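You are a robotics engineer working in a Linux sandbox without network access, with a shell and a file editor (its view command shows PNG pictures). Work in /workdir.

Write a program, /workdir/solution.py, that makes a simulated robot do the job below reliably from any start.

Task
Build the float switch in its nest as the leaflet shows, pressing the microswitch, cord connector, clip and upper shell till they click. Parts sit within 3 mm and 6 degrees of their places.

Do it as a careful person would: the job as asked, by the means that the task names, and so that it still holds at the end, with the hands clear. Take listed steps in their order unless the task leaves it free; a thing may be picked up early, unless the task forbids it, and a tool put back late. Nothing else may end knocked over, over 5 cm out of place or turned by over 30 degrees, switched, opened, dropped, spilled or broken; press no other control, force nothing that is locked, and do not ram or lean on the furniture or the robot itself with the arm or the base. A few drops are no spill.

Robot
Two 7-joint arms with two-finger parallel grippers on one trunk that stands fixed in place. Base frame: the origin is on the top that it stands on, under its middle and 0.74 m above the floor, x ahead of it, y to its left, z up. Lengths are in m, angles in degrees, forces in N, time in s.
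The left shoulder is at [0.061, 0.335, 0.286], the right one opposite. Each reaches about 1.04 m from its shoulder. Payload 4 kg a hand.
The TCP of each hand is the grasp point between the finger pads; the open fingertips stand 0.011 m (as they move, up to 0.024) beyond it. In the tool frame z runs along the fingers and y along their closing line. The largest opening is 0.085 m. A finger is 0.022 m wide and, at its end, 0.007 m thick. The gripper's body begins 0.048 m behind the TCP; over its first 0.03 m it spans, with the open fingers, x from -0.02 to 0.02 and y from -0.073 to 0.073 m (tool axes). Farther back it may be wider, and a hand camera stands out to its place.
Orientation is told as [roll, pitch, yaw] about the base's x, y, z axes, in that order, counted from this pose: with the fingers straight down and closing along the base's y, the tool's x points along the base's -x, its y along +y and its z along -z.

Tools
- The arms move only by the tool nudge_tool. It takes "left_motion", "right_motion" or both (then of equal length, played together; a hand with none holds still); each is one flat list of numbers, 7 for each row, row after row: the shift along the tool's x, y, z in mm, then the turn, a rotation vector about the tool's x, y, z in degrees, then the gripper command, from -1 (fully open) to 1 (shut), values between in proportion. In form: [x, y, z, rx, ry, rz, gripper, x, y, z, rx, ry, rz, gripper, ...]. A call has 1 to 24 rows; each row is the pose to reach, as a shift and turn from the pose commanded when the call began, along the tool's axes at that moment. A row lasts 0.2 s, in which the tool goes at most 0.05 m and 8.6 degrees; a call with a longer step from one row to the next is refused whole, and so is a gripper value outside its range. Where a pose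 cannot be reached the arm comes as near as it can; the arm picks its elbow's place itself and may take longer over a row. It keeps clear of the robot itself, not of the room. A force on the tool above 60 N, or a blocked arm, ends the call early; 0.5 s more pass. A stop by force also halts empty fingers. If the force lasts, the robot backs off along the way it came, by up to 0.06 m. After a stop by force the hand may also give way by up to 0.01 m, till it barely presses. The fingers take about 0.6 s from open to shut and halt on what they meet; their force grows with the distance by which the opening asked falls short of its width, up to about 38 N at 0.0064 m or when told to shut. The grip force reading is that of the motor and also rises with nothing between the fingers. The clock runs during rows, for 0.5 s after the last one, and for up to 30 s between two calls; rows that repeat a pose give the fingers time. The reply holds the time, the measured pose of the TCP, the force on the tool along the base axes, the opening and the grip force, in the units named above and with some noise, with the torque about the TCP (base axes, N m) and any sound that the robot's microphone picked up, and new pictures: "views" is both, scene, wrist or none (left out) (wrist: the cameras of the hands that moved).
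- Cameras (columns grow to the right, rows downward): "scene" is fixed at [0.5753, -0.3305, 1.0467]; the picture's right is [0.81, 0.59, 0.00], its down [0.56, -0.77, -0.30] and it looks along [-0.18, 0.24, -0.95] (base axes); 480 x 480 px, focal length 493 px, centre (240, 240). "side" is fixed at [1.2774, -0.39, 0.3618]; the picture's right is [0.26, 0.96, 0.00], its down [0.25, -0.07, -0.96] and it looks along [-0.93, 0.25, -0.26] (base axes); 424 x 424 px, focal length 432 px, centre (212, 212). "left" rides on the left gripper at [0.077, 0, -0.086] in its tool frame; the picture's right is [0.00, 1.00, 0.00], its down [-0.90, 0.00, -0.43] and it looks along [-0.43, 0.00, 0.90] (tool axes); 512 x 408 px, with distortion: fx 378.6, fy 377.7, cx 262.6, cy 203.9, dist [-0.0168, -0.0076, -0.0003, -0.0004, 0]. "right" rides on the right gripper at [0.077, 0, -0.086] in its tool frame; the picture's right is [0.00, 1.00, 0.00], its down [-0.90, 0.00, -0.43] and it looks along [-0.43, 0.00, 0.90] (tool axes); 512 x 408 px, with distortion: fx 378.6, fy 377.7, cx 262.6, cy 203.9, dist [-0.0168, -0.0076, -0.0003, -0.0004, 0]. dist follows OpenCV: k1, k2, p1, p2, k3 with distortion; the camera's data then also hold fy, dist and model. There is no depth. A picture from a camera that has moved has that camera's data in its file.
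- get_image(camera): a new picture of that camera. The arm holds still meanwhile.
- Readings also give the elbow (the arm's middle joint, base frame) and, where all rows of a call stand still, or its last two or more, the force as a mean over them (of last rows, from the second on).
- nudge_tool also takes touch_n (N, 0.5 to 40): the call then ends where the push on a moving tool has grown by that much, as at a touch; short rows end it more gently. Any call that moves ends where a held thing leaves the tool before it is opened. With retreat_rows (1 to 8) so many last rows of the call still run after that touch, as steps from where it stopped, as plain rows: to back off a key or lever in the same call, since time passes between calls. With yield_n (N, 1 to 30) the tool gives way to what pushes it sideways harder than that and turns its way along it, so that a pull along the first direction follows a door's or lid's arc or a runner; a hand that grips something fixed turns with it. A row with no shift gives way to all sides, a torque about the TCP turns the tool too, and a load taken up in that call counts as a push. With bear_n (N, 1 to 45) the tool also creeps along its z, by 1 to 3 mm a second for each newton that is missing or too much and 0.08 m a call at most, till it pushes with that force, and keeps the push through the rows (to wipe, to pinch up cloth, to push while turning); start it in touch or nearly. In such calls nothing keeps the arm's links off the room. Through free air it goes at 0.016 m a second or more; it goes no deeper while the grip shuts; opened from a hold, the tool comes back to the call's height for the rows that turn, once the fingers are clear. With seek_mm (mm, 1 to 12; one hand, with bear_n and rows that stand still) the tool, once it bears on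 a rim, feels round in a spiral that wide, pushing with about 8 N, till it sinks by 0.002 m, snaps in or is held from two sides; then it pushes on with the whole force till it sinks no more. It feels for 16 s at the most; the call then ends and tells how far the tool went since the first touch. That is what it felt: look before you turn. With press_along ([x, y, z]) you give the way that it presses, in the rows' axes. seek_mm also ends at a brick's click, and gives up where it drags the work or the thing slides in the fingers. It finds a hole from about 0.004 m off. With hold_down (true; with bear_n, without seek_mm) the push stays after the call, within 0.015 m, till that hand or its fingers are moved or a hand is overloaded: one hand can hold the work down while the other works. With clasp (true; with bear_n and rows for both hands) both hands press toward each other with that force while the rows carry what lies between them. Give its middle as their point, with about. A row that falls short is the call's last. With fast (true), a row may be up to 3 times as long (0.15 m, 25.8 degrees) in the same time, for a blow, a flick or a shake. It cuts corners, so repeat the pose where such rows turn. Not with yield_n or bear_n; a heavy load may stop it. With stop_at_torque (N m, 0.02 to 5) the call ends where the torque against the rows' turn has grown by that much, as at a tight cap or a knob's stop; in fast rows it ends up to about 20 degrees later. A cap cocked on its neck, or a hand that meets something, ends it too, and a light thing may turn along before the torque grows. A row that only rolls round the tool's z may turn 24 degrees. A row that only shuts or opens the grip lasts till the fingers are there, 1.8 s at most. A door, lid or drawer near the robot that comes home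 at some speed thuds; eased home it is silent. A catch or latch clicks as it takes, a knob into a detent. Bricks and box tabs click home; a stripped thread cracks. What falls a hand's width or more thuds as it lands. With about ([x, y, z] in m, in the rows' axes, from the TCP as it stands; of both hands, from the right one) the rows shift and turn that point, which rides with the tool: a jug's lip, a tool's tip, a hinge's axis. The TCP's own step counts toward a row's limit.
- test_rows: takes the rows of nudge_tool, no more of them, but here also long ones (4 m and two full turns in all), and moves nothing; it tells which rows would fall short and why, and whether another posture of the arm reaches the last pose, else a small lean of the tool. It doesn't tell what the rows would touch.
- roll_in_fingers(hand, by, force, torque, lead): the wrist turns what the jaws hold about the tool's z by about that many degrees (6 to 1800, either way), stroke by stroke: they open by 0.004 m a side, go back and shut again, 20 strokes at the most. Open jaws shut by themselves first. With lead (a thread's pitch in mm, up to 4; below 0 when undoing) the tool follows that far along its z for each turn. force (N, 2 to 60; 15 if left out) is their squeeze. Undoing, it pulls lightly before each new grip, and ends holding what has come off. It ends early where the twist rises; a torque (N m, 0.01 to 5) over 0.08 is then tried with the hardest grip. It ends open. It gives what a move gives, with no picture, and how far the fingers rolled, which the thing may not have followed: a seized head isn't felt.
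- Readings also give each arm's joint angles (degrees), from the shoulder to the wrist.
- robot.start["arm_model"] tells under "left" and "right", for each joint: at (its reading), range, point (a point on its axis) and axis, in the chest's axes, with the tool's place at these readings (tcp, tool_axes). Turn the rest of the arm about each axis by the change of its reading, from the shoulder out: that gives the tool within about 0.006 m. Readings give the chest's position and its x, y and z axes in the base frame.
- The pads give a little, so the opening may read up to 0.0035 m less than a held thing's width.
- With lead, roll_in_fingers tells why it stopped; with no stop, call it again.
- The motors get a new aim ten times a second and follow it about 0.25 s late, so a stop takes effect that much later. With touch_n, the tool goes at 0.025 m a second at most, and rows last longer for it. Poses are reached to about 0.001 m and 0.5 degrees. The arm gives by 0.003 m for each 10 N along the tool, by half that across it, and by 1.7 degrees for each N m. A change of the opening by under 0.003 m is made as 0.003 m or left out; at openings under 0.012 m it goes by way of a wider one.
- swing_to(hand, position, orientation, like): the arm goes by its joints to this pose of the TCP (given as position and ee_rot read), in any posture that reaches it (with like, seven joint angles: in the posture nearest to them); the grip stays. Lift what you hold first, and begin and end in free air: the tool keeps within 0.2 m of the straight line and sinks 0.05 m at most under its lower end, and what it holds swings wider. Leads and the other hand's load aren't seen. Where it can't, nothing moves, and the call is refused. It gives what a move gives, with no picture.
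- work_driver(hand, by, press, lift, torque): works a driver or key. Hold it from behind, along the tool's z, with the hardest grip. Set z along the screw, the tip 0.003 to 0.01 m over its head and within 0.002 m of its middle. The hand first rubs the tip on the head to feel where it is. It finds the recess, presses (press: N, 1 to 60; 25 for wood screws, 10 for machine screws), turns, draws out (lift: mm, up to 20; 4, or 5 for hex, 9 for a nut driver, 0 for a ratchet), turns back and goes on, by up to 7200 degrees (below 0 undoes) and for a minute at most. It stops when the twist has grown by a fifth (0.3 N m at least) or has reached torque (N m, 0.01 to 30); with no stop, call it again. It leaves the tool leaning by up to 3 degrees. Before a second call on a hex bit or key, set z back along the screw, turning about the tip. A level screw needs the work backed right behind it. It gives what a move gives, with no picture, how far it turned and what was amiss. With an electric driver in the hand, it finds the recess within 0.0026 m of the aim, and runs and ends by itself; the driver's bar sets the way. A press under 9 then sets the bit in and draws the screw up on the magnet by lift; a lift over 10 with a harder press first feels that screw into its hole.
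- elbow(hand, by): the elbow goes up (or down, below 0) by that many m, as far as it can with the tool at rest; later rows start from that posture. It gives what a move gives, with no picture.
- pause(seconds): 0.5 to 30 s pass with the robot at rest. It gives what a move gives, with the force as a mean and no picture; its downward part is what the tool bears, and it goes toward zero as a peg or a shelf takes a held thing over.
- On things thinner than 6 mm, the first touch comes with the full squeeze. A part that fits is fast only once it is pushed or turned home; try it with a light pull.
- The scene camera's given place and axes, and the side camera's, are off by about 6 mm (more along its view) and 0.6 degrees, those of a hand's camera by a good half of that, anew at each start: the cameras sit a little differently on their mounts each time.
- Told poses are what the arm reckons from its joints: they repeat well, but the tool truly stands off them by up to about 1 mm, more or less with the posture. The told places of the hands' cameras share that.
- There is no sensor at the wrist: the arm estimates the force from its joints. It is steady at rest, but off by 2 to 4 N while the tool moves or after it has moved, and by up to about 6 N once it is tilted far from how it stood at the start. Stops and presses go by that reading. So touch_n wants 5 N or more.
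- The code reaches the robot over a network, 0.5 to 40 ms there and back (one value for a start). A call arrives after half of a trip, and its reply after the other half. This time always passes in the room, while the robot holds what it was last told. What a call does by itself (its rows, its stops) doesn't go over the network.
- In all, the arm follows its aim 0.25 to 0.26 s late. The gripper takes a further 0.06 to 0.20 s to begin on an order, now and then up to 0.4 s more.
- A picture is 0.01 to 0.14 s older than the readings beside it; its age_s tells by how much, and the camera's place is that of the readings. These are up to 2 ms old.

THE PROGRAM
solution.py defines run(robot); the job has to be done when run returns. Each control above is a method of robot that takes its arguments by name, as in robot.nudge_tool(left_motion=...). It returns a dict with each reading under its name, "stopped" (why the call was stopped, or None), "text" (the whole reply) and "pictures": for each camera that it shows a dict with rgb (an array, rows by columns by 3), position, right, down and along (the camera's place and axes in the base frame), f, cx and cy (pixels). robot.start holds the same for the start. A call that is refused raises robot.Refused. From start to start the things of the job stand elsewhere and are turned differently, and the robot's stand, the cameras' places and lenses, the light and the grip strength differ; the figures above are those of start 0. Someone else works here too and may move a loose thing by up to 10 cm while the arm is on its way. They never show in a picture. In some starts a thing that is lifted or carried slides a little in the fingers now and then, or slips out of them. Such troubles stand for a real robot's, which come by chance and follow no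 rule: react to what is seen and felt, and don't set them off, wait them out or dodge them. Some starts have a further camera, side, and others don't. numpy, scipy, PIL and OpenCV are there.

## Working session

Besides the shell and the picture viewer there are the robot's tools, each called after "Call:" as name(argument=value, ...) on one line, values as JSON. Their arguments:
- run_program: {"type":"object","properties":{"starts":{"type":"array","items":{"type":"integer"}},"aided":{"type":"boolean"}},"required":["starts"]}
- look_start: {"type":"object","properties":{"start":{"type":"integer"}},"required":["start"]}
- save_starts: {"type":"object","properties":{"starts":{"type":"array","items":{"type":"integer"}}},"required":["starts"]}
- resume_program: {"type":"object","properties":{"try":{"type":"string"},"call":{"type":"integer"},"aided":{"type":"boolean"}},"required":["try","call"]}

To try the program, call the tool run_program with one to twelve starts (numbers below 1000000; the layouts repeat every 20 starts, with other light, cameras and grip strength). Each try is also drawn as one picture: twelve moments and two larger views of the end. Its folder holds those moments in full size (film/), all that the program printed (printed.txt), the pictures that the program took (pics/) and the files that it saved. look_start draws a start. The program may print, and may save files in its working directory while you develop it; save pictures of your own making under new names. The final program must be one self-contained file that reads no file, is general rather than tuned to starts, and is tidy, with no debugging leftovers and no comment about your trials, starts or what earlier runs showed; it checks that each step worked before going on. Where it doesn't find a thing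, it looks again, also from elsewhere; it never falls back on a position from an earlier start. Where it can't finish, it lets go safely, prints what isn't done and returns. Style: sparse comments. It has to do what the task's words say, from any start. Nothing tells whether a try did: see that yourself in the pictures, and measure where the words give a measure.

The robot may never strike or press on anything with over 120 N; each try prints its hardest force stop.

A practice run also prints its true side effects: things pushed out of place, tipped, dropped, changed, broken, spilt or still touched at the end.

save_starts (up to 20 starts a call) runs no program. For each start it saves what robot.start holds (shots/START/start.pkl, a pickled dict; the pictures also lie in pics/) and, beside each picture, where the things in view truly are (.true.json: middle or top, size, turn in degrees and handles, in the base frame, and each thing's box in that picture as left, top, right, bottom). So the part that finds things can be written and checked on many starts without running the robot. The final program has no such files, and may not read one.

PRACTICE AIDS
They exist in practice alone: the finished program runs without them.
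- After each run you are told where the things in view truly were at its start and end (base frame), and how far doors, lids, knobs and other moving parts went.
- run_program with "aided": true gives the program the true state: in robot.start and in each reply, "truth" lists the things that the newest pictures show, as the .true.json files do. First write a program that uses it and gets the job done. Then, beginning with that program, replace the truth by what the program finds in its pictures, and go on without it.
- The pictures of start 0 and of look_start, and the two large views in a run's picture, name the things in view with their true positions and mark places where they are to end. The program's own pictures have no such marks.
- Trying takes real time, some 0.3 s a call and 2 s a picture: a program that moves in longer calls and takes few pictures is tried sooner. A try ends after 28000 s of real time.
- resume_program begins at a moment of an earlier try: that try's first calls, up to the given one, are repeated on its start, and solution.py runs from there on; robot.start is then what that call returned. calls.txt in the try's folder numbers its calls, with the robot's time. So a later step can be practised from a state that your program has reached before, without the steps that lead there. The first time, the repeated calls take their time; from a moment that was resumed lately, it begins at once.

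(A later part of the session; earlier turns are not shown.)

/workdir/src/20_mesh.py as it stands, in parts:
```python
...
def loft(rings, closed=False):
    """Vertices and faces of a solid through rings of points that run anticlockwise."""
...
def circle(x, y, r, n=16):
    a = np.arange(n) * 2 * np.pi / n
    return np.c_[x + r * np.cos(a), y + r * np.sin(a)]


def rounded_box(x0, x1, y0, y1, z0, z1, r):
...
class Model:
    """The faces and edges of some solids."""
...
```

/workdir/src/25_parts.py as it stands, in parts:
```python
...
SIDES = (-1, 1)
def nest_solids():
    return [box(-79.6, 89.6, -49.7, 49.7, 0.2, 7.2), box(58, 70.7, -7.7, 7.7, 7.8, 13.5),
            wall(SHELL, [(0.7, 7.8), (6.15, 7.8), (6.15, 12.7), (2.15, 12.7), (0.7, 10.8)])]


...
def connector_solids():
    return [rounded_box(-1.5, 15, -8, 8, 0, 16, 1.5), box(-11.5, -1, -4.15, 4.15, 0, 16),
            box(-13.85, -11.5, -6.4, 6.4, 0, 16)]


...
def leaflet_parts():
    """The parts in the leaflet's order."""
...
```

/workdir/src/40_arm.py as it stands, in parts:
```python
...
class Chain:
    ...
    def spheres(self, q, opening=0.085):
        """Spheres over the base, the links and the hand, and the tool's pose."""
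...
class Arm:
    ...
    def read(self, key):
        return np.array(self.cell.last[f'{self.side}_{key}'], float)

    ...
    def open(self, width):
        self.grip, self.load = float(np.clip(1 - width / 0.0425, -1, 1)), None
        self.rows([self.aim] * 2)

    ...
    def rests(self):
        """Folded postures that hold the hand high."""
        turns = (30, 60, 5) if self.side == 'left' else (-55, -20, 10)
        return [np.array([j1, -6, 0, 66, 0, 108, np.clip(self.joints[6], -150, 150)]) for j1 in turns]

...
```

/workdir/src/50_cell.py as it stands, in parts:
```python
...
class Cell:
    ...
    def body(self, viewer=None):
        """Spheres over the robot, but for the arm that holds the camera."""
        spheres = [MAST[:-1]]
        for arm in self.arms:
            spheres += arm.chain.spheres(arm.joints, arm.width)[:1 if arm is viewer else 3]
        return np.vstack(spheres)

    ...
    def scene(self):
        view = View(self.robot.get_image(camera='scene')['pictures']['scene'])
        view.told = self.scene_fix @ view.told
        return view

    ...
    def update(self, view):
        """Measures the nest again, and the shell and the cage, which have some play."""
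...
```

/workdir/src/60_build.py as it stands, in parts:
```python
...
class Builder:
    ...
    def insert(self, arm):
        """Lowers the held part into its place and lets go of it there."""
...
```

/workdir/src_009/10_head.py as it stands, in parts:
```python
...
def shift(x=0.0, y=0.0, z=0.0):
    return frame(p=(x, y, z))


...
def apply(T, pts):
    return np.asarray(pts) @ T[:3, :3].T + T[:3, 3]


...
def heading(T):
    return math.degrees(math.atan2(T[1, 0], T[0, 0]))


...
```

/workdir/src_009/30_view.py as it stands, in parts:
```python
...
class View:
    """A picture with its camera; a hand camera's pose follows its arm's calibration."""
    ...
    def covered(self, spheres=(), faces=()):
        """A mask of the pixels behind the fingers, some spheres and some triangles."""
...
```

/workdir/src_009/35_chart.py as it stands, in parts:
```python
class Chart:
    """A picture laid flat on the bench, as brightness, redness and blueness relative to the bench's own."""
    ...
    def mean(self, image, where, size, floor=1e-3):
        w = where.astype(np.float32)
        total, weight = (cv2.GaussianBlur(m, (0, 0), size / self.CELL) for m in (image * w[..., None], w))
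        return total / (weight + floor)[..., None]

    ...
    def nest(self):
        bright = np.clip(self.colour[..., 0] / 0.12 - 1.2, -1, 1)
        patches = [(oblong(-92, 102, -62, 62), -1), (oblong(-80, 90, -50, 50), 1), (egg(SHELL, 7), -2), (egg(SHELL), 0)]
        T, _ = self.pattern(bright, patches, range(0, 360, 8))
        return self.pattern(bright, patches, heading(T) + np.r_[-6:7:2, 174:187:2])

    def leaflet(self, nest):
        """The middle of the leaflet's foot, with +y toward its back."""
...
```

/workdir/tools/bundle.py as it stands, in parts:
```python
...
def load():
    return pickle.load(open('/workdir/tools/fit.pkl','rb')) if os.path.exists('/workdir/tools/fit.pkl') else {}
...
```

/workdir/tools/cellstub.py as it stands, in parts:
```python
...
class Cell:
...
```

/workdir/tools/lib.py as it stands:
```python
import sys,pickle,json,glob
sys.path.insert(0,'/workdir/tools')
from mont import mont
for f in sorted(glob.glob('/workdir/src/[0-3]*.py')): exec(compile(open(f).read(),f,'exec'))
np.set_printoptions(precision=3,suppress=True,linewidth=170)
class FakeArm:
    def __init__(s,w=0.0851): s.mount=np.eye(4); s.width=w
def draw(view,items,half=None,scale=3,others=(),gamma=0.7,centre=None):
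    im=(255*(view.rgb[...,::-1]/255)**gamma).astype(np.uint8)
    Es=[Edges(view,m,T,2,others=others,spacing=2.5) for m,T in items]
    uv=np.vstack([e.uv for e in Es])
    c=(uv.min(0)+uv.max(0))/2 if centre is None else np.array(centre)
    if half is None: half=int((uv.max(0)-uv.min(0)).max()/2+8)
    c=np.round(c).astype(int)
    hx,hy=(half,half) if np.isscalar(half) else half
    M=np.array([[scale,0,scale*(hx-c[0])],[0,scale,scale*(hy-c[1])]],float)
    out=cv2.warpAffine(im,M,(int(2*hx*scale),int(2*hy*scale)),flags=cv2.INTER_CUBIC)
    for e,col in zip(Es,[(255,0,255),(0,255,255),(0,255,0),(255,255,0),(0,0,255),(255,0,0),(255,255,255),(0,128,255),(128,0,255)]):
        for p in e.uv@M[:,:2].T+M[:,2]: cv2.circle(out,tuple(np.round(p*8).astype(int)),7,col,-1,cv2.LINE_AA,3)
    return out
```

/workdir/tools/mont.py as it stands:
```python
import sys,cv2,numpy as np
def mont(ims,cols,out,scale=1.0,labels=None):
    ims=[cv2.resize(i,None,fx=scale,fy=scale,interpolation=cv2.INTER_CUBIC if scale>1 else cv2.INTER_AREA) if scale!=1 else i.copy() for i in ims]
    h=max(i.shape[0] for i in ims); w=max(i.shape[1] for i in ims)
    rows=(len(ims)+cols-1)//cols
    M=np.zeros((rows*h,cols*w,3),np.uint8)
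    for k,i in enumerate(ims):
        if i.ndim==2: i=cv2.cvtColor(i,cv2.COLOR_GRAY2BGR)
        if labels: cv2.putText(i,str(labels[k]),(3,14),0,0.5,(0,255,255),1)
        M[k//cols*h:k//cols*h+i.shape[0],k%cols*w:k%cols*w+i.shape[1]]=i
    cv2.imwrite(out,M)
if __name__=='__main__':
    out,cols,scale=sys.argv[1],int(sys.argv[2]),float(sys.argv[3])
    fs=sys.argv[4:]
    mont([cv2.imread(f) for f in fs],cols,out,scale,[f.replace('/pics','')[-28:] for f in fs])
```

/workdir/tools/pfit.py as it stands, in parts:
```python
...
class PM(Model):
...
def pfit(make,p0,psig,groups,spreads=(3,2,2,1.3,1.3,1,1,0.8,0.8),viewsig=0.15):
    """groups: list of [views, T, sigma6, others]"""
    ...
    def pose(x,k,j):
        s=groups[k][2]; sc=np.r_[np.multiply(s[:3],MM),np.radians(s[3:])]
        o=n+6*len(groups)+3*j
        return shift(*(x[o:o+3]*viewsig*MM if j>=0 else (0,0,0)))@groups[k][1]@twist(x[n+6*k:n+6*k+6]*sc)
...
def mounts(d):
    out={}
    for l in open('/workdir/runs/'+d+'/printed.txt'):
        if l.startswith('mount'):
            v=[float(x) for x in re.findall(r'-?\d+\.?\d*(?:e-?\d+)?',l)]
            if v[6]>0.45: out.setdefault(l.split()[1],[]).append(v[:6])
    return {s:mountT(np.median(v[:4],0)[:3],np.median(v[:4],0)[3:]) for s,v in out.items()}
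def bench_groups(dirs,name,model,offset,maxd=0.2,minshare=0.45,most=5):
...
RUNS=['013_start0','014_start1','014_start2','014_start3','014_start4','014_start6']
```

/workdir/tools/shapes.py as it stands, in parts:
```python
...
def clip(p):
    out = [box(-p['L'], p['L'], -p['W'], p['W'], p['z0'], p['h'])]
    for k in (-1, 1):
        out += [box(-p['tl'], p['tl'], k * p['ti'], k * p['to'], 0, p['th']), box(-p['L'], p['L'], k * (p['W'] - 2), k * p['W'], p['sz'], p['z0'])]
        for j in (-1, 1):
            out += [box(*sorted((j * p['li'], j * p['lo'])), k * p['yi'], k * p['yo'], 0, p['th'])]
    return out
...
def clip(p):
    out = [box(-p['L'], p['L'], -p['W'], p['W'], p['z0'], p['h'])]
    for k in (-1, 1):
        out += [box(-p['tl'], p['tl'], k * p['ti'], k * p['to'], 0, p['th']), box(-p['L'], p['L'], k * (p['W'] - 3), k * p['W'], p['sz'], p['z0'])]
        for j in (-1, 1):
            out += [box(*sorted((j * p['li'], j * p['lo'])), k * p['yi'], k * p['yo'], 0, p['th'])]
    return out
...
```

Call:
resume_program(try="014_start2", call=259, aided=true)

```text
start 2: the program ran to its end; ended at 317 s after 37 calls; force stops 0; side effects: none; picture: runs/018_start2/film.png
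truly, at the start (base frame, m): lower shell middle [0.35, -0.112, 0.009], turned -92.0 degrees; ball cage middle [0.387, 0.142, 0.008], turned -87.0 degrees; striker middle [0.209, 0.006, 0.01], turned -44.0 degrees; steel ball middle [0.564, 0.045, 0.01], turned -83.0 degrees; microswitch middle [0.273, -0.054, 0.005], turned 0.0 degrees; cord connector middle [0.524, 0.041, 0.008], turned -58.0 degrees; cage clip middle [0.723, 0.064, 0.008], turned -30.0 degrees; upper shell middle [0.7, -0.053, 0.014], turned 21.0 degrees; leaflet middle [0.498, 0.31, 0.133], turned -5.0 degrees
truly, at the end (base frame, m): lower shell middle [0.503, -0.05, 0.017], turned 0.0 degrees; ball cage middle [0.485, -0.05, 0.02], turned 0.0 degrees; striker middle [0.503, -0.05, 0.025], turned 0.0 degrees; microswitch middle [0.525, -0.05, 0.023], turned 0.0 degrees; cord connector middle [0.561, -0.05, 0.022], turned 0.0 degrees; cage clip middle [0.485, -0.05, 0.032], turned 0.0 degrees; upper shell middle [0.7, -0.053, 0.014], turned 21.0 degrees; leaflet middle [0.498, 0.31, 0.133], turned -5.0 degrees
2 [-0.1  0.5  0.2] F [1.2, -1.1, 4.5] str [4. 0.] ball [-21.   0.] 0 
4 [0.  0.3 0.1] F [0.6, -0.7, 7.5] str [4. 0.] ball [-21.   0.] 0 
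6 [0.3 0.1 0. ] F [-0.1, 0.2, 13.4] str [3. 0.] ball [-22.   0.] 0 
8 [ 0.4  0.  -0.6] F [-0.3, -0.9, 13.2] str [1. 0.] ball [-22.   0.] 0 
10 [ 0.3 -0.2 -0.5] F [-0.3, -0.1, 16.8] str [1. 0.] ball [-22.   0.] 0 
12 [ 0.2 -0.2 -0.6] F [-0.6, -0.8, 19.6] str [1. 0.] ball [-22.   0.] 0 
12 [ 0.3 -0.2 -0.6] F [0.5, -0.7, 19.3] str [1. 0.] ball [-22.   0.] 0 
12 [ 0.2 -0.2 -0.6] F [-0.5, -0.2, 18.5] str [1. 0.] ball [-22.   0.] 0 
14 [ 0.2 -0.4 -0.7] F [-2.3, 1.2, 22.0] str [0. 0.] ball [-22.   0.] 0 
16 [ 0.2 -0.5 -0.7] F [-1.0, 0.9, 23.9] str [0. 0.] ball [-22.   0.] 0 
18 [ 0.1 -0.2 -1.7] F [-0.6, 0.4, 25.5] str [ 0. -1.] ball [-22.   0.] 0 snap
20 [ 0.  -0.2 -1.8] F [-1.5, 1.2, 30.1] str [ 0. -1.] ball [-22.   0.] 0 
22 [ 0.  -0.3 -1.8] F [-2.0, 1.6, 31.8] str [ 0. -1.] ball [-22.   0.] 0 
16 [ 0.1 -0.3 -1.7] F [-1.0, -0.4, 24.2] str [ 0. -1.] ball [-22.   0.] 0 
10 [ 0.1 -0.3 -1.6] F [1.2, -1.6, 14.8] str [ 0. -1.] ball [-22.   0.] 0 
5 [ 0.1 -0.2 -1.4] F [1.4, -2.0, 7.5] str [0. 0.] ball [-22.   0.] 0 
0 [-0.5  0.5 -0.5] F [1.6, -1.4, 0.9] str [0. 0.] ball [-22.   0.] 0 
-5 [0.8 0.  5. ] F [1.3, -0.4, 0.2] str [0. 0.] ball [-22.   0.] 0
```

```bash
cd /workdir; cat > /tmp/p1.py <<'E'
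exec(open('/workdir/tools/pfit.py').read())
P=pickle.load(open(glob.glob('/workdir/runs/%03d_*'%int(sys.argv[1]))[0]+'/pics.pkl','rb'))
ims=[np.clip(255*(np.asarray(p['rgb'])[60:340,150:380,::-1]/200.)**0.7,0,255).astype(np.uint8) for d,p in P]
mont([ims[i] for i in (0,4,8,12,13,len(P)-1)],3,'/workdir/view/a.png',2.4,[P[i][0] for i in (0,4,8,12,13,len(P)-1)])
E
python3 /tmp/p1.py 18
```

```text
(no output)
```

View /workdir/view/a.png

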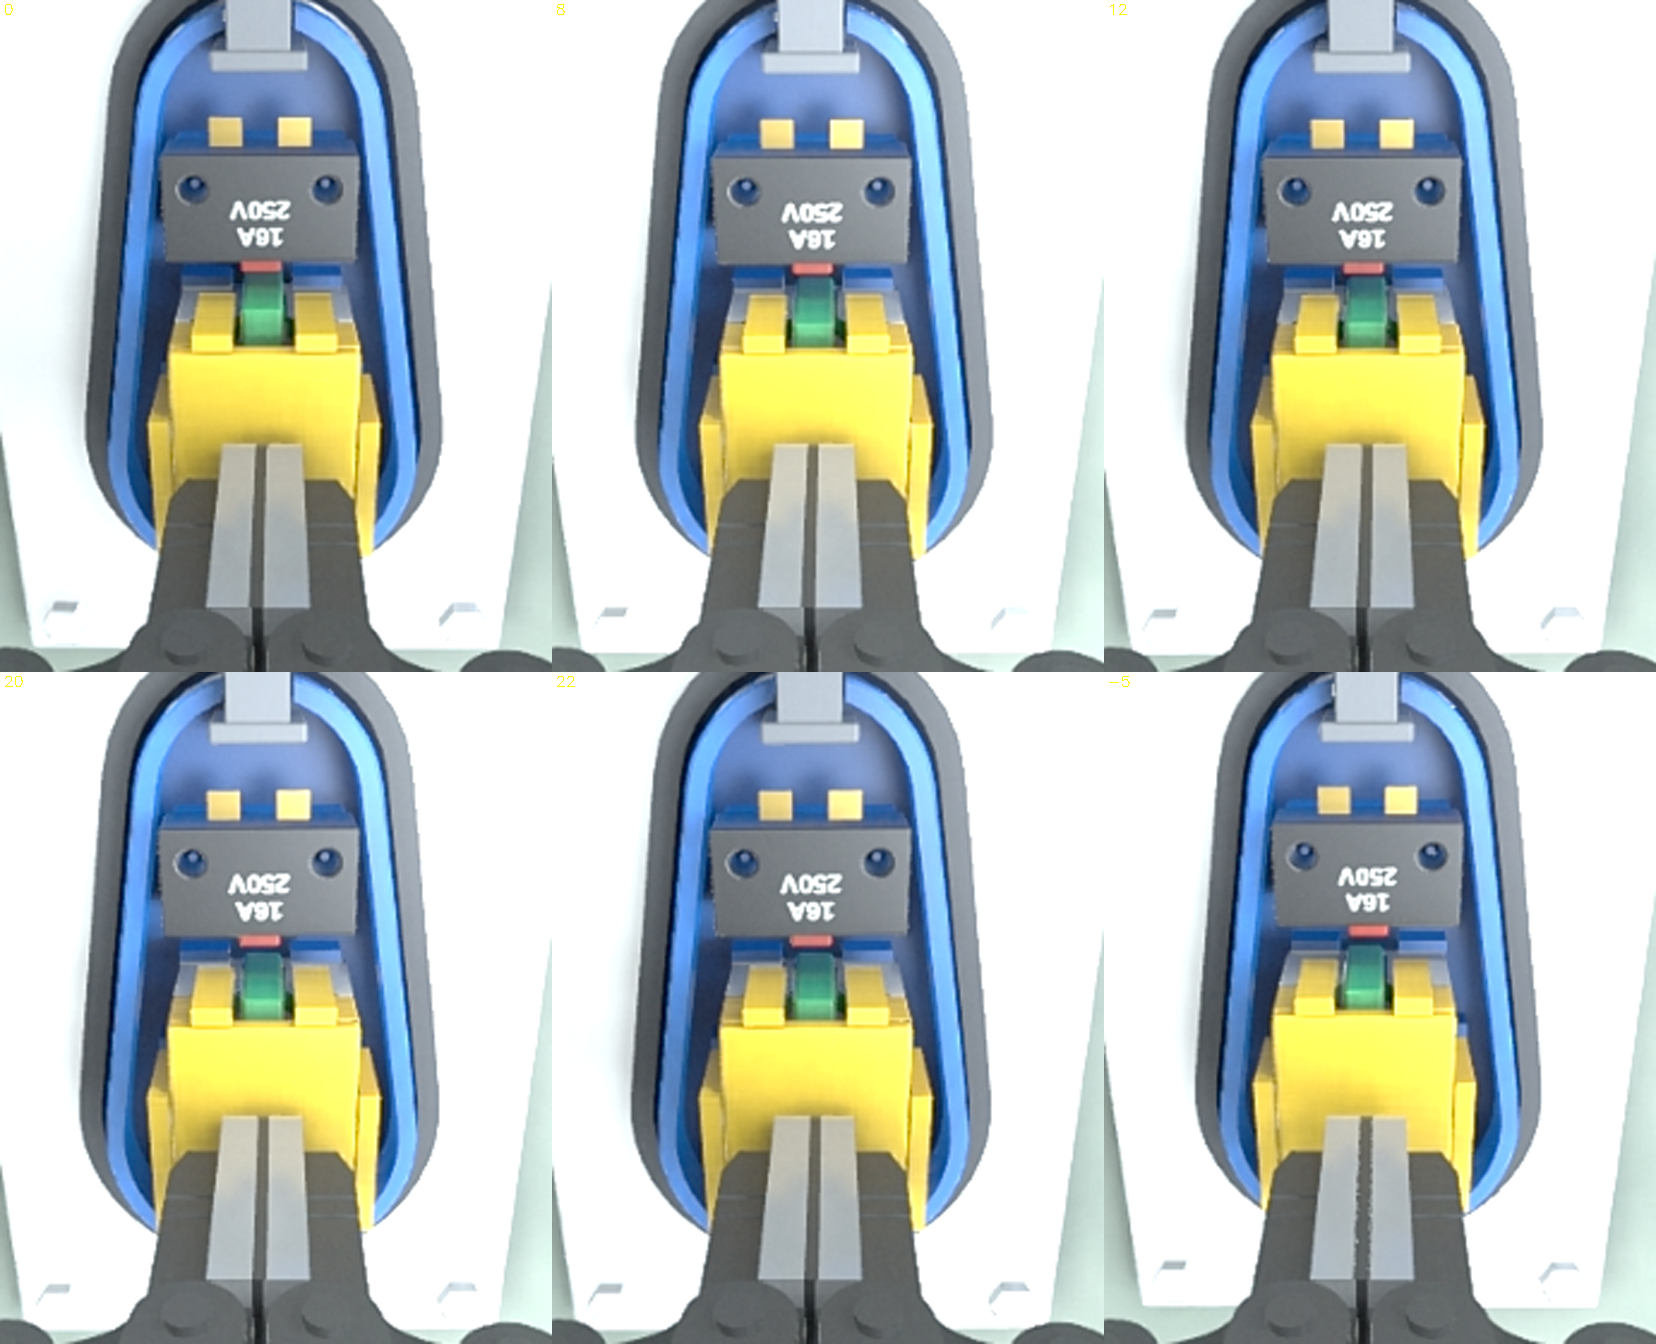

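```bash
cd /workdir; cat > /tmp/p2.py <<'E'
exec(open('/workdir/tools/pfit.py').read())
P=pickle.load(open(glob.glob('/workdir/runs/%03d_*'%int(sys.argv[1]))[0]+'/pics.pkl','rb'))
M=mounts('014_start2'); a=FakeArm(0.0); a.mount=M['left']
parts={p.name:p for p in leaflet_parts()}
NEST=Model(nest_solids())
T0=shift(0.502,-0.050,0.008)
N=shift(0.502,-0.050,0)
poses={n:T0@parts[n].place for n in ('lower shell','microswitch','cord connector','ball cage','striker','clip')}
poses['clip']=shift(z=0.001)@poses['clip']
ref={}
for j,(d,p) in enumerate(P):
    v=View(p,a)
    for it in range(2 if j==0 else 1):
        faces={n:parts[n].model.faces(T) for n,T in poses.items()}
        N,sn=fit([v],NEST,N,(2,2,0.01,.01,.01,1),others=list(faces.values()))
        out='%3d nest %s |'%(d,(N[:2,3]-[.502,-.05])*1000)
        for n in poses:
            sig=(1.5,1.5,0.01,.01,.01,1) if n!='clip' else (1.5,1.5,1,.5,.5,1)
            poses[n],s=fit([v],parts[n].model,poses[n],sig,others=[f for k,f in faces.items() if k!=n]+[NEST.faces(N)],spreads=(3,2,1.3,1) if n=='striker' else (2,1.3,1))
            e=(inv(N@shift(z=.008)@parts[n].place)@poses[n])[:3,3]*1000
            out+=' %s %.1f %.1f%s |'%(n[:6],e[0],e[1],' %.1f'%e[2] if n=='clip' else '')
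    print(out)
E
python3 /tmp/p2.py 18
```

```text
  0 nest [0.649 0.878] | lower  -0.5 -0.9 | micros -0.9 -1.1 | cord c -0.7 -0.6 | ball c -0.9 -0.7 | strike -0.9 0.0 | clip -0.5 -0.5 1.4 |
  2 nest [0.567 1.175] | lower  -0.5 -1.0 | micros -0.8 -1.5 | cord c -0.8 -1.1 | ball c -0.8 -0.6 | strike -0.9 -0.0 | clip -0.1 -0.5 1.3 |
  4 nest [0.526 1.096] | lower  -0.4 -0.8 | micros -0.8 -1.4 | cord c -0.6 -1.2 | ball c -0.7 -0.5 | strike -1.0 0.0 | clip 0.5 -0.1 1.4 |
  6 nest [1.066 1.043] | lower  -0.9 -0.6 | micros -1.5 -1.5 | cord c -1.6 -1.2 | ball c -1.2 -0.7 | strike -0.8 0.1 | clip 0.4 -0.1 1.5 |
  8 nest [0.835 1.153] | lower  -0.7 -0.5 | micros -1.3 -1.6 | cord c -1.4 -1.4 | ball c -1.0 -0.8 | strike -0.8 -0.0 | clip 0.8 -0.2 1.4 |
 10 nest [0.861 1.095] | lower  -0.7 -0.4 | micros -1.5 -1.7 | cord c -1.4 -1.4 | ball c -0.8 -0.9 | strike -0.9 -0.2 | clip 1.1 -0.5 1.8 |
 12 nest [0.875 1.058] | lower  -0.7 -0.3 | micros -1.5 -1.7 | cord c -1.4 -1.5 | ball c -0.5 -0.9 | strike -1.1 -0.3 | clip 1.2 -0.5 1.5 |
 12 nest [0.768 1.036] | lower  -0.5 -0.3 | micros -1.5 -1.8 | cord c -1.4 -1.5 | ball c -0.5 -1.0 | strike -1.3 -0.4 | clip 1.2 -0.6 1.3 |
 12 nest [0.831 0.975] | lower  -0.5 -0.2 | micros -1.6 -1.8 | cord c -1.4 -1.5 | ball c -0.3 -0.9 | strike -2.3 -0.3 | clip 1.2 -0.6 1.2 |
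 14 nest [0.863 1.016] | lower  -0.4 -0.3 | micros -1.6 -1.9 | cord c -1.5 -1.5 | ball c -0.1 -0.9 | strike -3.0 -0.4 | clip 1.3 -0.7 1.2 |
 16 nest [0.87  0.984] | lower  -0.3 -0.2 | micros -1.5 -1.9 | cord c -1.4 -1.6 | ball c 0.1 -0.9 | strike -3.0 -0.3 | clip 1.3 -0.8 1.2 |
 18 nest [0.752 1.205] | lower  0.1 -0.2 | micros -1.5 -2.2 | cord c -1.4 -1.8 | ball c 0.5 -0.8 | strike -3.1 -0.5 | clip 1.2 -0.7 0.6 |
 20 nest [0.774 1.204] | lower  0.8 -0.1 | micros -1.5 -2.3 | cord c -1.4 -1.8 | ball c 0.5 -0.8 | strike -3.0 -0.5 | clip 1.1 -0.6 0.3 |
 22 nest [0.753 1.253] | lower  0.8 -0.2 | micros -1.4 -2.4 | cord c -1.4 -1.8 | ball c 0.7 -0.8 | strike -3.0 -0.6 | clip 1.2 -0.7 0.1 |
 16 nest [0.776 1.201] | lower  0.8 -0.2 | micros -1.4 -2.4 | cord c -1.3 -1.9 | ball c 1.2 -0.8 | strike -3.0 -0.6 | clip 1.3 -0.8 -0.0 |
 10 nest [0.656 1.007] | lower  0.8 -0.2 | micros -1.4 -2.2 | cord c -1.4 -1.8 | ball c 1.4 -0.8 | strike -3.0 -0.6 | clip 1.5 -0.7 -0.2 |
  5 nest [0.568 0.825] | lower  0.8 -0.2 | micros -1.3 -2.0 | cord c -1.3 -1.6 | ball c 1.5 -0.7 | strike -3.0 -0.5 | clip 1.6 -0.6 -0.4 |
  0 nest [0.596 1.034] | lower  0.8 -0.1 | micros -1.5 -2.2 | cord c -1.5 -1.8 | ball c 1.6 -0.0 | strike -3.5 -1.0 | clip 1.3 -0.5 -0.6 |
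 -5 nest [0.722 1.069] | lower  0.8 -0.1 | micros -1.6 -2.3 | cord c -1.4 -1.8 | ball c 1.6 0.1 | strike -3.5 -1.0 | clip 1.1 -0.3 -0.8 |
```

```bash
cd /workdir; cat > tools/x_press.py <<'E'
import numpy as np, pickle
from scipy.spatial.transform import Rotation
SIDE='left'; FOOT=np.array([0.061,0.335])
class X:
    def __init__(s,robot):
        s.r=robot; s.o=o=robot.start; s.st={}
        _,log=pickle.load(open('/workdir/runs/014_start2/log.pkl','rb'))
        for _,_,r in log[:259]: s.st.update({t['name']:t for t in r.get('truth',[]) or []})
        s.p0=np.array(o[SIDE+'_position'])
        s.R=Rotation.from_euler('xyz',o[SIDE+'_ee_rot'],degrees=True).as_matrix()@np.diag([-1,1,-1])
        out=np.r_[s.p0[:2]-FOOT,0]; s.out=out/np.linalg.norm(out); s.at=np.zeros(3); s.grip=1
    def go(s,pts,tag='',**k):
        rows=[float(x) for p in pts for x in (*(s.R.T@(np.array(p)-s.at)),0,0,0,s.grip)]; s.at=np.array(pts[-1],float)
        o=s.o=s.r.nudge_tool(**{SIDE+'_motion':rows},**k); st=s.st
        st.update({t['name']:t for t in o.get('truth',[]) or []})
        if tag: print(tag,np.round((np.array(o[SIDE+'_position'])-s.p0)*1000,1),'F',o[SIDE+'_contact_force'],*['%s %.0f'%(n[-4:],st[n]['centre'][0]*1000) for n in ('lower shell','ball cage','striker','steel ball','cage clip')],'snap' if 'snap' in o['text'] else '')
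    def way(s,d,K,o=(0,0,0)): return np.array(o)+d*(np.array([0,0,-1.])-K*s.out)
E
cat tools/x_press.py - > solution.py <<'E'
def run(robot):
    x=X(robot)
    for i in range(3):
        x.go([x.way(6,0.3),x.way(13,0.3)],'fast')
        x.go([x.way(6,0.3),x.way(0,0.3),(0,0,2)],'up')
    x.go([x.way(10,0.3),x.way(22,0.3)],'fast')
    x.go([x.way(10,0.3),x.way(0,0.3),(0,0,2)],'up')
    for i in range(3):
        x.go([x.way(10,0.3),x.way(22,0.3)],'fast')
        x.go([x.way(10,0.3),x.way(0,0.3),(0,0,2)],'up')
E
```

```text
(no output)
```

Call:
resume_program(try="014_start2", call=259, aided=true)

```text
start 2: the program ran to its end; ended at 311 s after 14 calls; force stops 0; side effects: none; picture: runs/019_start2/film.png
truly, at the start (base frame, m): lower shell middle [0.35, -0.112, 0.009], turned -92.0 degrees; ball cage middle [0.387, 0.142, 0.008], turned -87.0 degrees; striker middle [0.209, 0.006, 0.01], turned -44.0 degrees; steel ball middle [0.564, 0.045, 0.01], turned -83.0 degrees; microswitch middle [0.273, -0.054, 0.005], turned 0.0 degrees; cord connector middle [0.524, 0.041, 0.008], turned -58.0 degrees; cage clip middle [0.723, 0.064, 0.008], turned -30.0 degrees; upper shell middle [0.7, -0.053, 0.014], turned 21.0 degrees; leaflet middle [0.498, 0.31, 0.133], turned -5.0 degrees
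truly, at the end (base frame, m): lower shell middle [0.502, -0.05, 0.017], turned 0.0 degrees; ball cage middle [0.484, -0.049, 0.02], turned 0.0 degrees; striker middle [0.504, -0.049, 0.025], turned 0.0 degrees; microswitch middle [0.525, -0.05, 0.023], turned 0.0 degrees; cord connector middle [0.56, -0.05, 0.022], turned 0.0 degrees; cage clip middle [0.484, -0.049, 0.032], turned 0.0 degrees; upper shell middle [0.7, -0.053, 0.014], turned 21.0 degrees; leaflet middle [0.498, 0.31, 0.133], turned -5.0 degrees
fast [-0.1  0.  -0.5] F [0.2, 1.0, 20.1] hell 503 cage 486 iker 506 ball 481 clip 486 
up [-0.4  0.6  1.8] F [1.3, 1.4, 0.1] hell 503 cage 486 iker 506 ball 481 clip 486 
fast [ 0.1 -0.1 -0.5] F [-0.4, 0.9, 19.7] hell 503 cage 486 iker 506 ball 481 clip 486 
up [-0.3  0.3  1.9] F [0.1, -0.3, 0.6] hell 503 cage 485 iker 505 ball 481 clip 485 
fast [ 0.1  0.2 -0.5] F [0.1, -0.6, 19.7] hell 503 cage 485 iker 505 ball 481 clip 485 
up [0.  0.3 2.3] F [0.1, -1.9, 0.7] hell 503 cage 485 iker 505 ball 481 clip 485 
fast [-0.2  0.2 -1.6] F [-0.9, -0.2, 30.7] hell 503 cage 485 iker 505 ball 481 clip 485 snap
up [ 0.1 -0.2  2.1] F [1.0, -1.1, -0.3] hell 502 cage 484 iker 504 ball 481 clip 484 
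fast [-0.7  0.5 -1.8] F [-1.5, 0.7, 31.3] hell 502 cage 485 iker 505 ball 481 clip 485 
up [-0.2  0.4  1.8] F [0.2, -1.7, 0.0] hell 502 cage 484 iker 504 ball 481 clip 484 
fast [-0.4  0.7 -1.7] F [-1.3, 0.5, 32.3] hell 502 cage 485 iker 505 ball 481 clip 485 
up [0.1 0.  2.3] F [1.3, 0.0, 0.5] hell 502 cage 484 iker 504 ball 481 clip 484 
fast [-0.7  0.6 -1.6] F [-0.5, 2.2, 32.4] hell 502 cage 484 iker 504 ball 481 clip 484 
up [-0.6  0.6  2.1] F [0.4, -0.9, -0.4] hell 502 cage 484 iker 504 ball 481 clip 484
```

```bash
cd /workdir; cat > tools/drift2.py <<'E'
import pickle,sys,glob,numpy as np
for pat in sys.argv[1:]:
  for d in sorted(glob.glob('/workdir/runs/'+pat)):
    start,log=pickle.load(open(d+'/log.pkl','rb'))
    print(d); last=None; st={}; on=False
    for i,(k,a,o) in enumerate(log):
        st.update({t['name']:t for t in o.get('truth',[]) or []})
        if 'striker' not in st or 'lower shell' not in st: continue
        low=st['lower shell']; y=np.radians(low['yaw'])
        if not on:
            on=st['ball cage']['foot_top_z'][0] in (0.012,0.013); org=np.array(low['centre'])
            if not on: continue
        X=lambda n:(lambda d:'%3.0f'%(d[0]*np.cos(y)+d[1]*np.sin(y)) if np.abs(d).max()<40 and d[2]<19 else '  -')((np.array(st[n]['centre'])-org)*1000)
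        s=' '.join(n[-5:]+X(n) for n in ('lower shell','ball cage','striker','steel ball','cage clip','upper shell'))
        if s!=last: print('  ',i,k[:5],{x:a[x] for x in a if x in('bear_n','touch_n')} or '','snap' if 'snap' in o['text'] else '',s)
        last=s
E
python3 tools/drift2.py 014_start1 014_start2 014_start3 014_start4
```

```text
/workdir/runs/014_start1
   179 nudge {'touch_n': 7}  shell  0  cage-17 riker  -  ball  -  clip  - shell  -
   215 nudge {'touch_n': 7}  shell  0  cage-17 riker  5  ball  -  clip  - shell  -
   236 nudge {'touch_n': 7}  shell  0  cage-17 riker  5  ball-20  clip  - shell  -
   238 nudge   shell  0  cage-17 riker  5  ball-21  clip  - shell  -
   274 nudge {'touch_n': 7}  shell  0  cage-17 riker  3  ball-21  clip-17 shell  -
   284 nudge {'bear_n': 35} snap shell  0  cage-16 riker  4  ball-20  clip-16 shell  -
   285 nudge   shell  0  cage-18 riker  2  ball-22  clip-18 shell  -
   306 nudge {'touch_n': 7}  shell  0  cage-18 riker  2  ball-21  clip-18 shell  0
   314 nudge {'bear_n': 15}  shell  1  cage-17 riker  3  ball-21  clip-17 shell  1
   317 nudge   shell  0  cage-18 riker  2  ball-21  clip-18 shell  0
/workdir/runs/014_start2
   172 nudge {'touch_n': 7}  shell  0  cage-17 riker  -  ball  -  clip  - shell  -
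   208 nudge {'touch_n': 7}  shell  0  cage-17 riker  4  ball  -  clip  - shell  -
   229 nudge {'touch_n': 7}  shell  0  cage-17 riker  4  ball-21  clip  - shell  -
   251 nudge {'touch_n': 7}  shell  0  cage-16 riker  4  ball-21  clip-16 shell  -
   259 nudge {'bear_n': 15}  shell  1  cage-16 riker  3  ball-21  clip-16 shell  -
   260 nudge {'bear_n': 25}  shell  1  cage-16 riker  2  ball-22  clip-16 shell  -
   262 nudge   shell  0  cage-17 riker  0  ball-23  clip-17 shell  -
   292 nudge {'touch_n': 7}  shell  0  cage-17 riker  0  ball-23  clip-17 shell  0
   299 nudge {'touch_n': 7}  shell  0  cage-17 riker  1  ball-23  clip-17 shell  0
   300 nudge {'bear_n': 15}  shell  0  cage-17 riker  1  ball-23  clip-17 shell  1
   301 nudge {'bear_n': 25}  shell  1  cage-17 riker  1  ball-23  clip-17 shell  1
   303 nudge   shell  0  cage-18 riker  0  ball-23  clip-18 shell  0
/workdir/runs/014_start3
   118 nudge {'touch_n': 7}  shell  0  cage-17 riker  -  ball  -  clip  - shell  -
   140 nudge {'touch_n': 7}  shell  0  cage-17 riker  4  ball  -  clip  - shell  -
   161 nudge {'touch_n': 7}  shell  0  cage-17 riker  4  ball-20  clip  - shell  -
   183 nudge {'touch_n': 7}  shell  0  cage-17 riker  5  ball-20  clip-17 shell  -
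   190 nudge {'touch_n': 7}  shell  0  cage-17 riker  5  ball-20  clip-16 shell  -
   191 nudge {'bear_n': 15}  shell  1  cage-16 riker  5  ball-20  clip-16 shell  -
   194 nudge   shell  0  cage-18 riker  3  ball-21  clip-18 shell  -
   215 nudge {'touch_n': 7}  shell  0  cage-18 riker  3  ball-21  clip-18 shell  0
   222 nudge {'touch_n': 7}  shell  0  cage-17 riker  4  ball-21  clip-17 shell  0
   223 nudge {'bear_n': 15}  shell  1  cage-17 riker  4  ball-21  clip-17 shell  1
   224 nudge {'bear_n': 25}  shell  1  cage-17 riker  4  ball-20  clip-17 shell  1
   226 nudge   shell  0  cage-18 riker  3  ball-21  clip-18 shell  0
/workdir/runs/014_start4
   118 nudge {'touch_n': 7}  shell  0  cage-17 riker  -  ball  -  clip  - shell  -
   147 nudge {'touch_n': 7}  shell  0  cage-17 riker  5  ball  -  clip  - shell  -
   169 nudge {'touch_n': 7}  shell  0  cage-17 riker  5  ball-20  clip  - shell  -
   200 nudge {'touch_n': 7}  shell  0  cage-16 riker  5  ball-20  clip-16 shell  -
   202 nudge   shell  1  cage-16 riker  5  ball-20  clip-16 shell  -
   208 nudge {'bear_n': 15}  shell  1  cage-16 riker  4  ball-21  clip-16 shell  -
   210 nudge   shell  0  cage-17 riker  3  ball-22  clip-17 shell  -
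   231 nudge {'touch_n': 7}  shell  0  cage-17 riker  3  ball-22  clip-17 shell  0
   239 nudge {'bear_n': 15}  shell  1  cage-17 riker  3  ball-22  clip-17 shell  1
   240 nudge {'bear_n': 25} snap shell  1  cage-17 riker  4  ball-22  clip-17 shell  1
   241 nudge   shell  0  cage-17 riker  3  ball-22  clip-17 shell  0
```

```bash
cd /workdir; cat > /tmp/c2.py <<'E'
exec(open('/workdir/tools/pfit.py').read())
G=bench_groups(RUNS,'cord connector',Model(connector_solids()),0.8)
def make(p):
    x0,hw,h,r,nw,nx,f0,f1,fw,sy,sz,sr,sx=p
    socks=[loft([np.insert(circle(s*sy,sz,sr,10),0,x,axis=1) for x in (14.5,sx)]) for s in SIDES]
    return [rounded_box(x0,15,-hw,hw,0,h,r), box(f1,nx,-nw,nw,0,h), box(f0,f1,-fw,fw,0,h)]+socks
p0=[-2,7.9,16,1.6,4.2,-2.4,-13.85,-11.65,6.35,3.8,8,2.4,15.5]
p,sd,Ts,sh=pfit(make,p0,[.5,.5,.1,.5,.5,.5,.5,.5,.5,.5,.5,.5,.3],G)
for n,a,b,c in zip('x0 hw h r nw nx f0 f1 fw sy sz sr sx'.split(),p0,p,sd): print(n,a,round(b,2),round(c,2))
print(sh, sh.mean())
m=Model(make(p))
ims=[draw(v,[(m,T)],half=52,scale=3.5) for g,T in zip(G,Ts) for v in g[0][:2]]
mont(ims[:2]+ims[4:6]+ims[9:15],5,'/workdir/view/a.png')
E
time python3 /tmp/c2.py; grep -h -A12 "===== clip" runs/014_start[1234]/printed.txt | grep -c . ; grep -h "built" runs/014_start[12346]/printed.txt runs/013*/printed.txt | grep -E "clip|cage" | cut -c1-120
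```

```text
x0 -2 -2.47 0.11
hw 7.9 7.9 0.03
h 16 15.94 0.06
r 1.6 1.88 0.09
nw 4.2 4.23 0.02
nx -2.4 -2.63 0.07
f0 -13.85 -13.92 0.07
f1 -11.65 -11.85 0.07
fw 6.35 6.34 0.02
sy 3.8 3.5 0.05
sz 8 8.17 0.25
sr 2.4 2.51 0.04
sx 15.5 15.4 0.14
[0.64 0.83 0.77 0.56 0.72 0.75 0.7  0.7  0.51 0.75 0.8  0.69 0.68 0.65 0.63 0.64 0.69 0.66 0.65 0.66 0.72 0.79 0.67 0.75 0.76 0.8  0.79 0.62 0.68 0.7  0.72 0.44 0.54
 0.63 0.55 0.63 0.54] 0.6759459459459458
55
built ball cage (0.3 0.1 0.6 | 0.1 0.1 0.3) 0.743 TRUE c(-19.3 -0.7 13.0) yaw -0 tilt 0 z [0.012, 0.028]
built clip (0.4 0.3 1.9 | -0.3 -0.7 0.2) 0.751 TRUE c(-19.1 0.1 26.1) yaw -0 tilt 0 z [0.025, 0.041]
built clip (-0.1 -0.2 1.0 | -0.1 -0.0 0.1) 0.623 TRUE c(-20.2 -0.7 25.3) yaw -0 tilt 0 z [0.024, 0.04]
built ball cage (0.0 0.2 0.3 | 0.2 0.2 -0.0) 0.782 TRUE c(-17.9 -1.1 12.5) yaw 0 tilt 0 z [0.012, 0.028]
built clip (0.4 -0.0 1.1 | 0.2 -0.1 -0.2) 0.848 TRUE c(-16.9 -1.3 25.7) yaw 0 tilt 0 z [0.025, 0.041]
built clip (-0.8 0.8 -0.4 | -0.0 -0.1 0.1) 0.814 TRUE c(-17.8 -0.0 24.5) yaw 0 tilt 0 z [0.024, 0.04]
built ball cage (0.5 -0.4 0.6 | 0.2 0.0 0.1) 0.778 TRUE c(-18.2 -1.0 12.5) yaw -0 tilt 0 z [0.012, 0.028]
built clip (0.7 -0.4 1.5 | 0.2 -0.4 -0.1) 0.752 TRUE c(-18.1 -1.9 25.7) yaw -0 tilt 0 z [0.025, 0.041]
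built clip (-0.6 0.8 0.0 | -0.0 -0.1 -0.2) 0.686 TRUE c(-19.4 0.0 24.6) yaw -0 tilt 0 z [0.024, 0.04]
built ball cage (0.6 0.2 0.5 | 0.2 0.0 -0.2) 0.732 TRUE c(-17.1 -0.4 12.2) yaw 0 tilt 0 z [0.012, 0.028]
built clip (-0.1 -0.2 1.7 | 0.2 0.1 -0.1) 0.752 TRUE c(-17.3 -0.1 24.7) yaw -0 tilt 0 z [0.025, 0.041]
built clip (-1.0 0.3 0.5 | 0.2 0.7 -0.1) 0.749 TRUE c(-18.2 0.8 23.9) yaw -0 tilt 0 z [0.024, 0.04]
built ball cage (0.4 0.3 0.5 | 0.2 0.2 0.1) 0.66 TRUE c(-19.6 0.2 12.9) yaw 1 tilt 0 z [0.012, 0.028]
built clip (0.6 -0.2 1.5 | 0.2 -0.6 -0.3) 0.806 TRUE c(-17.4 -0.4 25.1) yaw 180 tilt 0 z [0.025, 0.041]
built clip (-0.3 0.4 0.4 | 0.1 -0.6 -0.4) 0.777 TRUE c(-18.5 0.6 24.0) yaw 180 tilt 0 z [0.024, 0.04]
built ball cage (-0.6 0.2 0.4 | 0.1 0.1 0.1) 0.797 TRUE c(-19.2 -0.3 12.3) yaw 0 tilt 0 z [0.012, 0.028]
built clip (0.5 0.0 1.0 | 0.2 -0.4 0.2) 0.837 TRUE c(-18.0 -0.3 25.2) yaw 0 tilt 0 z [0.025, 0.041]
built clip (0.3 -0.4 0.2 | 0.1 -0.6 -0.0) 0.832 TRUE c(-18.9 -0.2 24.3) yaw 0 tilt 0 z [0.024, 0.04]
real	0m5.947s
user	0m7.296s
sys	0m0.503s
```

View /workdir/view/a.png

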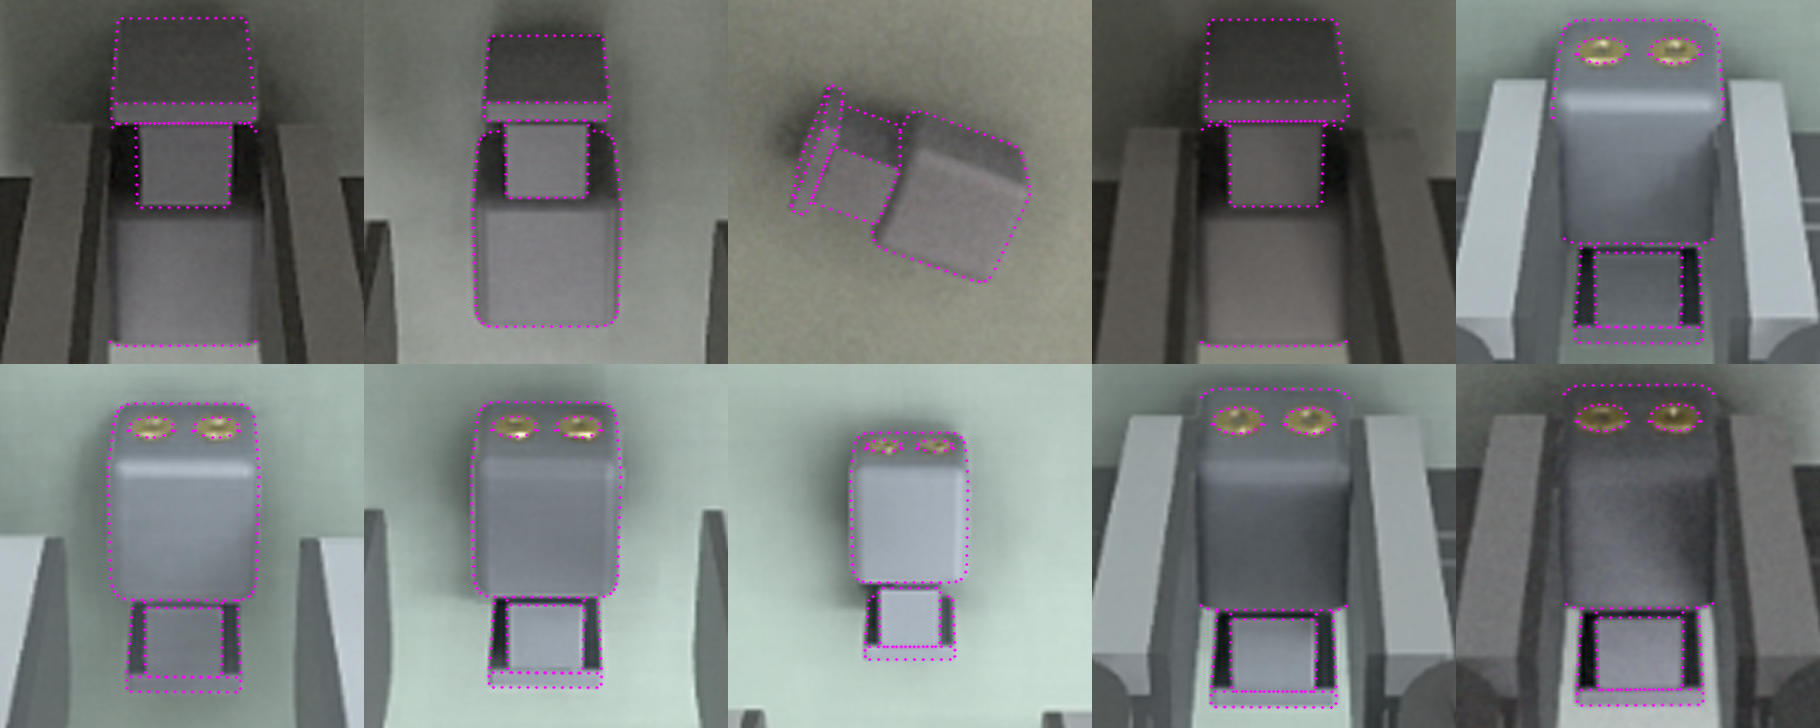

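```bash
cd /workdir; cat tools/cellstub.py | head -30; python3 - <<'E'
import re
s=open('/workdir/src/25_parts.py').read()
s=s.replace('''    return [rounded_box(-1.5, 15, -8, 8, 0, 16, 1.5), box(-11.5, -1, -4.15, 4.15, 0, 16),
            box(-13.85, -11.5, -6.4, 6.4, 0, 16)]''','''    sockets = [loft([np.insert(circle(s * 3.5, 8, 2.5, 10), 0, x, axis=1) for x in (14.5, 15.45)]) for s in SIDES]
    return [rounded_box(-2.55, 15, -7.9, 7.9, 0, 16, 1.8), box(-11.85, -2.6, -4.2, 4.2, 0, 16),
            box(-13.9, -11.85, -6.35, 6.35, 0, 16)] + sockets''')
open('/workdir/src/25_parts.py','w').write(s)
E
cat > /tmp/s1.py <<'E'
import sys,pickle,json,glob
sys.path.insert(0,'/workdir/tools')
from mont import mont
for f in sorted(glob.glob('/workdir/src/*.py')): exec(compile(open(f).read(),f,'exec'))
np.set_printoptions(precision=2,suppress=True,linewidth=170)
nests=pickle.load(open('/workdir/tools/nests.pkl','rb'))
print(type(nests), list(nests)[:3] if not isinstance(nests,list) else nests[:1])
class R: pass
allp=[]
for s in range(20):
    if s==16: continue
    r=R(); r.start=pickle.load(open(f'/workdir/shots/{s}/start.pkl','rb'))
    cell=Cell(r); v=View(r.start['pictures']['scene'])
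    ch=Chart(v,cell.body()); N,sc=ch.nest(); L,ls=ch.leaflet(N)
    tr=json.load(open(glob.glob(f'/workdir/shots/{s}/pics/*scene.true.json')[0]))['things']
    P=np.array([t['centre'] for t in tr if t['name']!='leaflet'])
    allp.append(apply(inv(N),P))
    print(s,'nest',N[:2,3],round(heading(N)),round(sc,2),'leaf',apply(inv(N),L[:3,3])[:2],round(heading(L)),round(ls,2),'seen',len(P),'cam',v.pose[:3,3], 'side' in r.start['pictures'])
allp=np.vstack(allp); print(allp.min(0),allp.max(0))
E
python3 /tmp/s1.py
```

```text
import pickle
class Cell:
    def __init__(self, robot):
        self.robot = robot; self.last = robot.start
        self.arms = [Arm(self, 'right'), Arm(self, 'left')]
        t = {t['name']: t for t in robot.start['truth']}['leaflet']
        self.leaflet = shift(*t['centre'][:2], 0) @ turn(z=t['yaw']) @ shift(y=-0.0965)
    def call(self, name, **a):
        self.last = getattr(self.robot, name)(**a)
        if self.last['stopped']: print('STOP', self.last['stopped'])
        return self.last
    def room_gap(self, s):
        u, v, z = apply(inv(self.leaflet), s[:, :3]).T
        d = np.max([z * 0.451 - v * 0.892, z - 0.265, np.abs(u) - 0.21], axis=0)
        return (d - s[:, 3]).min()
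CAM = frame(np.array([[0, 1, 0], [-0.903, 0, -0.43], [-0.43, 0, 0.903]]).T, (0.077, 0, -0.086))
<class 'dict'> [0, 1, 2]
0 nest [ 0.45 -0.1 ] 0 0.88 leaf [-0.03  0.26] -5 0.84 seen 8 cam [ 0.58 -0.33  1.05] True
1 nest [ 0.45 -0.1 ] 0 0.84 leaf [-0.03  0.26] 3 0.66 seen 8 cam [ 0.22 -0.33  0.97] True
2 nest [ 0.52 -0.04] -2 0.82 leaf [-0.03  0.27] -4 0.73 seen 8 cam [ 0.47 -0.17  0.97] True
3 nest [ 0.5  -0.04] 0 0.86 leaf [0.08 0.25] -4 0.93 seen 8 cam [ 0.34 -0.22  0.99] True
4 nest [ 0.51 -0.06] 0 0.86 leaf [-0.11  0.23] -6 0.6 seen 8 cam [ 0.53 -0.19  1.02] True
5 nest [ 0.29 -0.28] -46 0.53 leaf [-0.01  0.26] -54 0.83 seen 8 cam [-0.14 -0.27  1.36] True
6 nest [ 0.51 -0.04] 0 0.9 leaf [0.12 0.23] 19 0.84 seen 8 cam [ 0.76 -0.23  1.03] True
7 nest [ 0.31 -0.05] -92 0.58 leaf [0.01 0.24] -87 0.7 seen 8 cam [-0.22 -0.    1.34] True
8 nest [ 0.3  -0.05] 0 0.87 leaf [0.14 0.23] 11 0.61 seen 8 cam [ 0.55 -0.28  1.01] True
9 nest [ 0.51 -0.05] -2 0.89 leaf [-0.1   0.23] -3 0.61 seen 8 cam [ 0.73 -0.34  1.04] True
10 nest [ 0.46 -0.06] 0 0.86 leaf [0.04 0.23] 2 0.9 seen 8 cam [ 0.49 -0.27  1.02] True
11 nest [ 0.39 -0.06] 0 0.84 leaf [-0.02  0.26] -6 0.91 seen 8 cam [ 0.08 -0.14  0.95] True
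12 nest [ 0.29 -0.15] -90 0.87 leaf [0.04 0.26] -72 0.68 seen 8 cam [ 0.06 -0.1   1.01] True
13 nest [ 0.46 -0.04] 0 0.83 leaf [0.02 0.26] 8 0.63 seen 8 cam [ 0.25 -0.25  0.96] True
14 nest [ 0.51 -0.05] 0 0.85 leaf [-0.04  0.25] -6 0.66 seen 8 cam [ 0.23 -0.2   0.95] True
15 nest [ 0.21 -0.21] -46 0.84 leaf [0.05 0.26] -39 0.83 seen 8 cam [ 0.02 -0.23  0.96] True
17 nest [ 0.41 -0.11] 0 0.84 leaf [0.11 0.24] -9 0.55 seen 8 cam [ 0.6  -0.16  0.97] True
18 nest [ 0.3  -0.15] -90 0.8 leaf [-0.05  0.26] -83 0.64 seen 8 cam [ 0.06 -0.07  0.99] True
19 nest [ 0.52 -0.11] 0 0.88 leaf [0.08 0.26] 11 0.6 seen 8 cam [ 0.46 -0.3   1.07] True
[-0.34 -0.25  0.  ] [0.33 0.22 0.01]
```

```bash
cd /workdir; cat > /tmp/s2.py <<'E'
import sys,pickle,json,glob
sys.path.insert(0,'/workdir/tools')
from mont import mont
for f in sorted(glob.glob('/workdir/src/*.py')): exec(compile(open(f).read(),f,'exec'))
np.set_printoptions(precision=2,suppress=True,linewidth=170)
nests=pickle.load(open('/workdir/tools/nests.pkl','rb'))
class R: pass
ims=[]
for s in (5,7,15,12,18,11):
    r=R(); r.start=pickle.load(open(f'/workdir/shots/{s}/start.pkl','rb'))
    cell=Cell(r); v=View(r.start['pictures']['scene'])
    im=v.rgb[...,::-1].astype(np.uint8).copy()
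    cols=[(0,0,255),(0,255,0),(255,0,0)]
    for arm in cell.arms:
        for q,c in zip(arm.rests(),cols):
            m=v.covered(np.vstack(arm.chain.spheres(q)[:3]))
            cs,_=cv2.findContours(m.astype(np.uint8),cv2.RETR_LIST,cv2.CHAIN_APPROX_NONE); cv2.drawContours(im,cs,-1,c,1)
    for t in json.load(open(glob.glob(f'/workdir/shots/{s}/pics/*scene.true.json')[0]))['things'][:-1]:
        cv2.rectangle(im,tuple(t['box'][:2]),tuple(t['box'][2:]),(255,0,255),1)
    ims.append(im)
mont(ims,3,'/workdir/view/a.png',1.25,[5,7,15,12,18,11])
E
python3 /tmp/s2.py
```

```text
Traceback (most recent call last):
  File "/tmp/s2.py", line 19, in <module>
    cv2.rectangle(im,tuple(t['box'][:2]),tuple(t['box'][2:]),(255,0,255),1)
                           ~^^^^^^^
KeyError: 'box'
```

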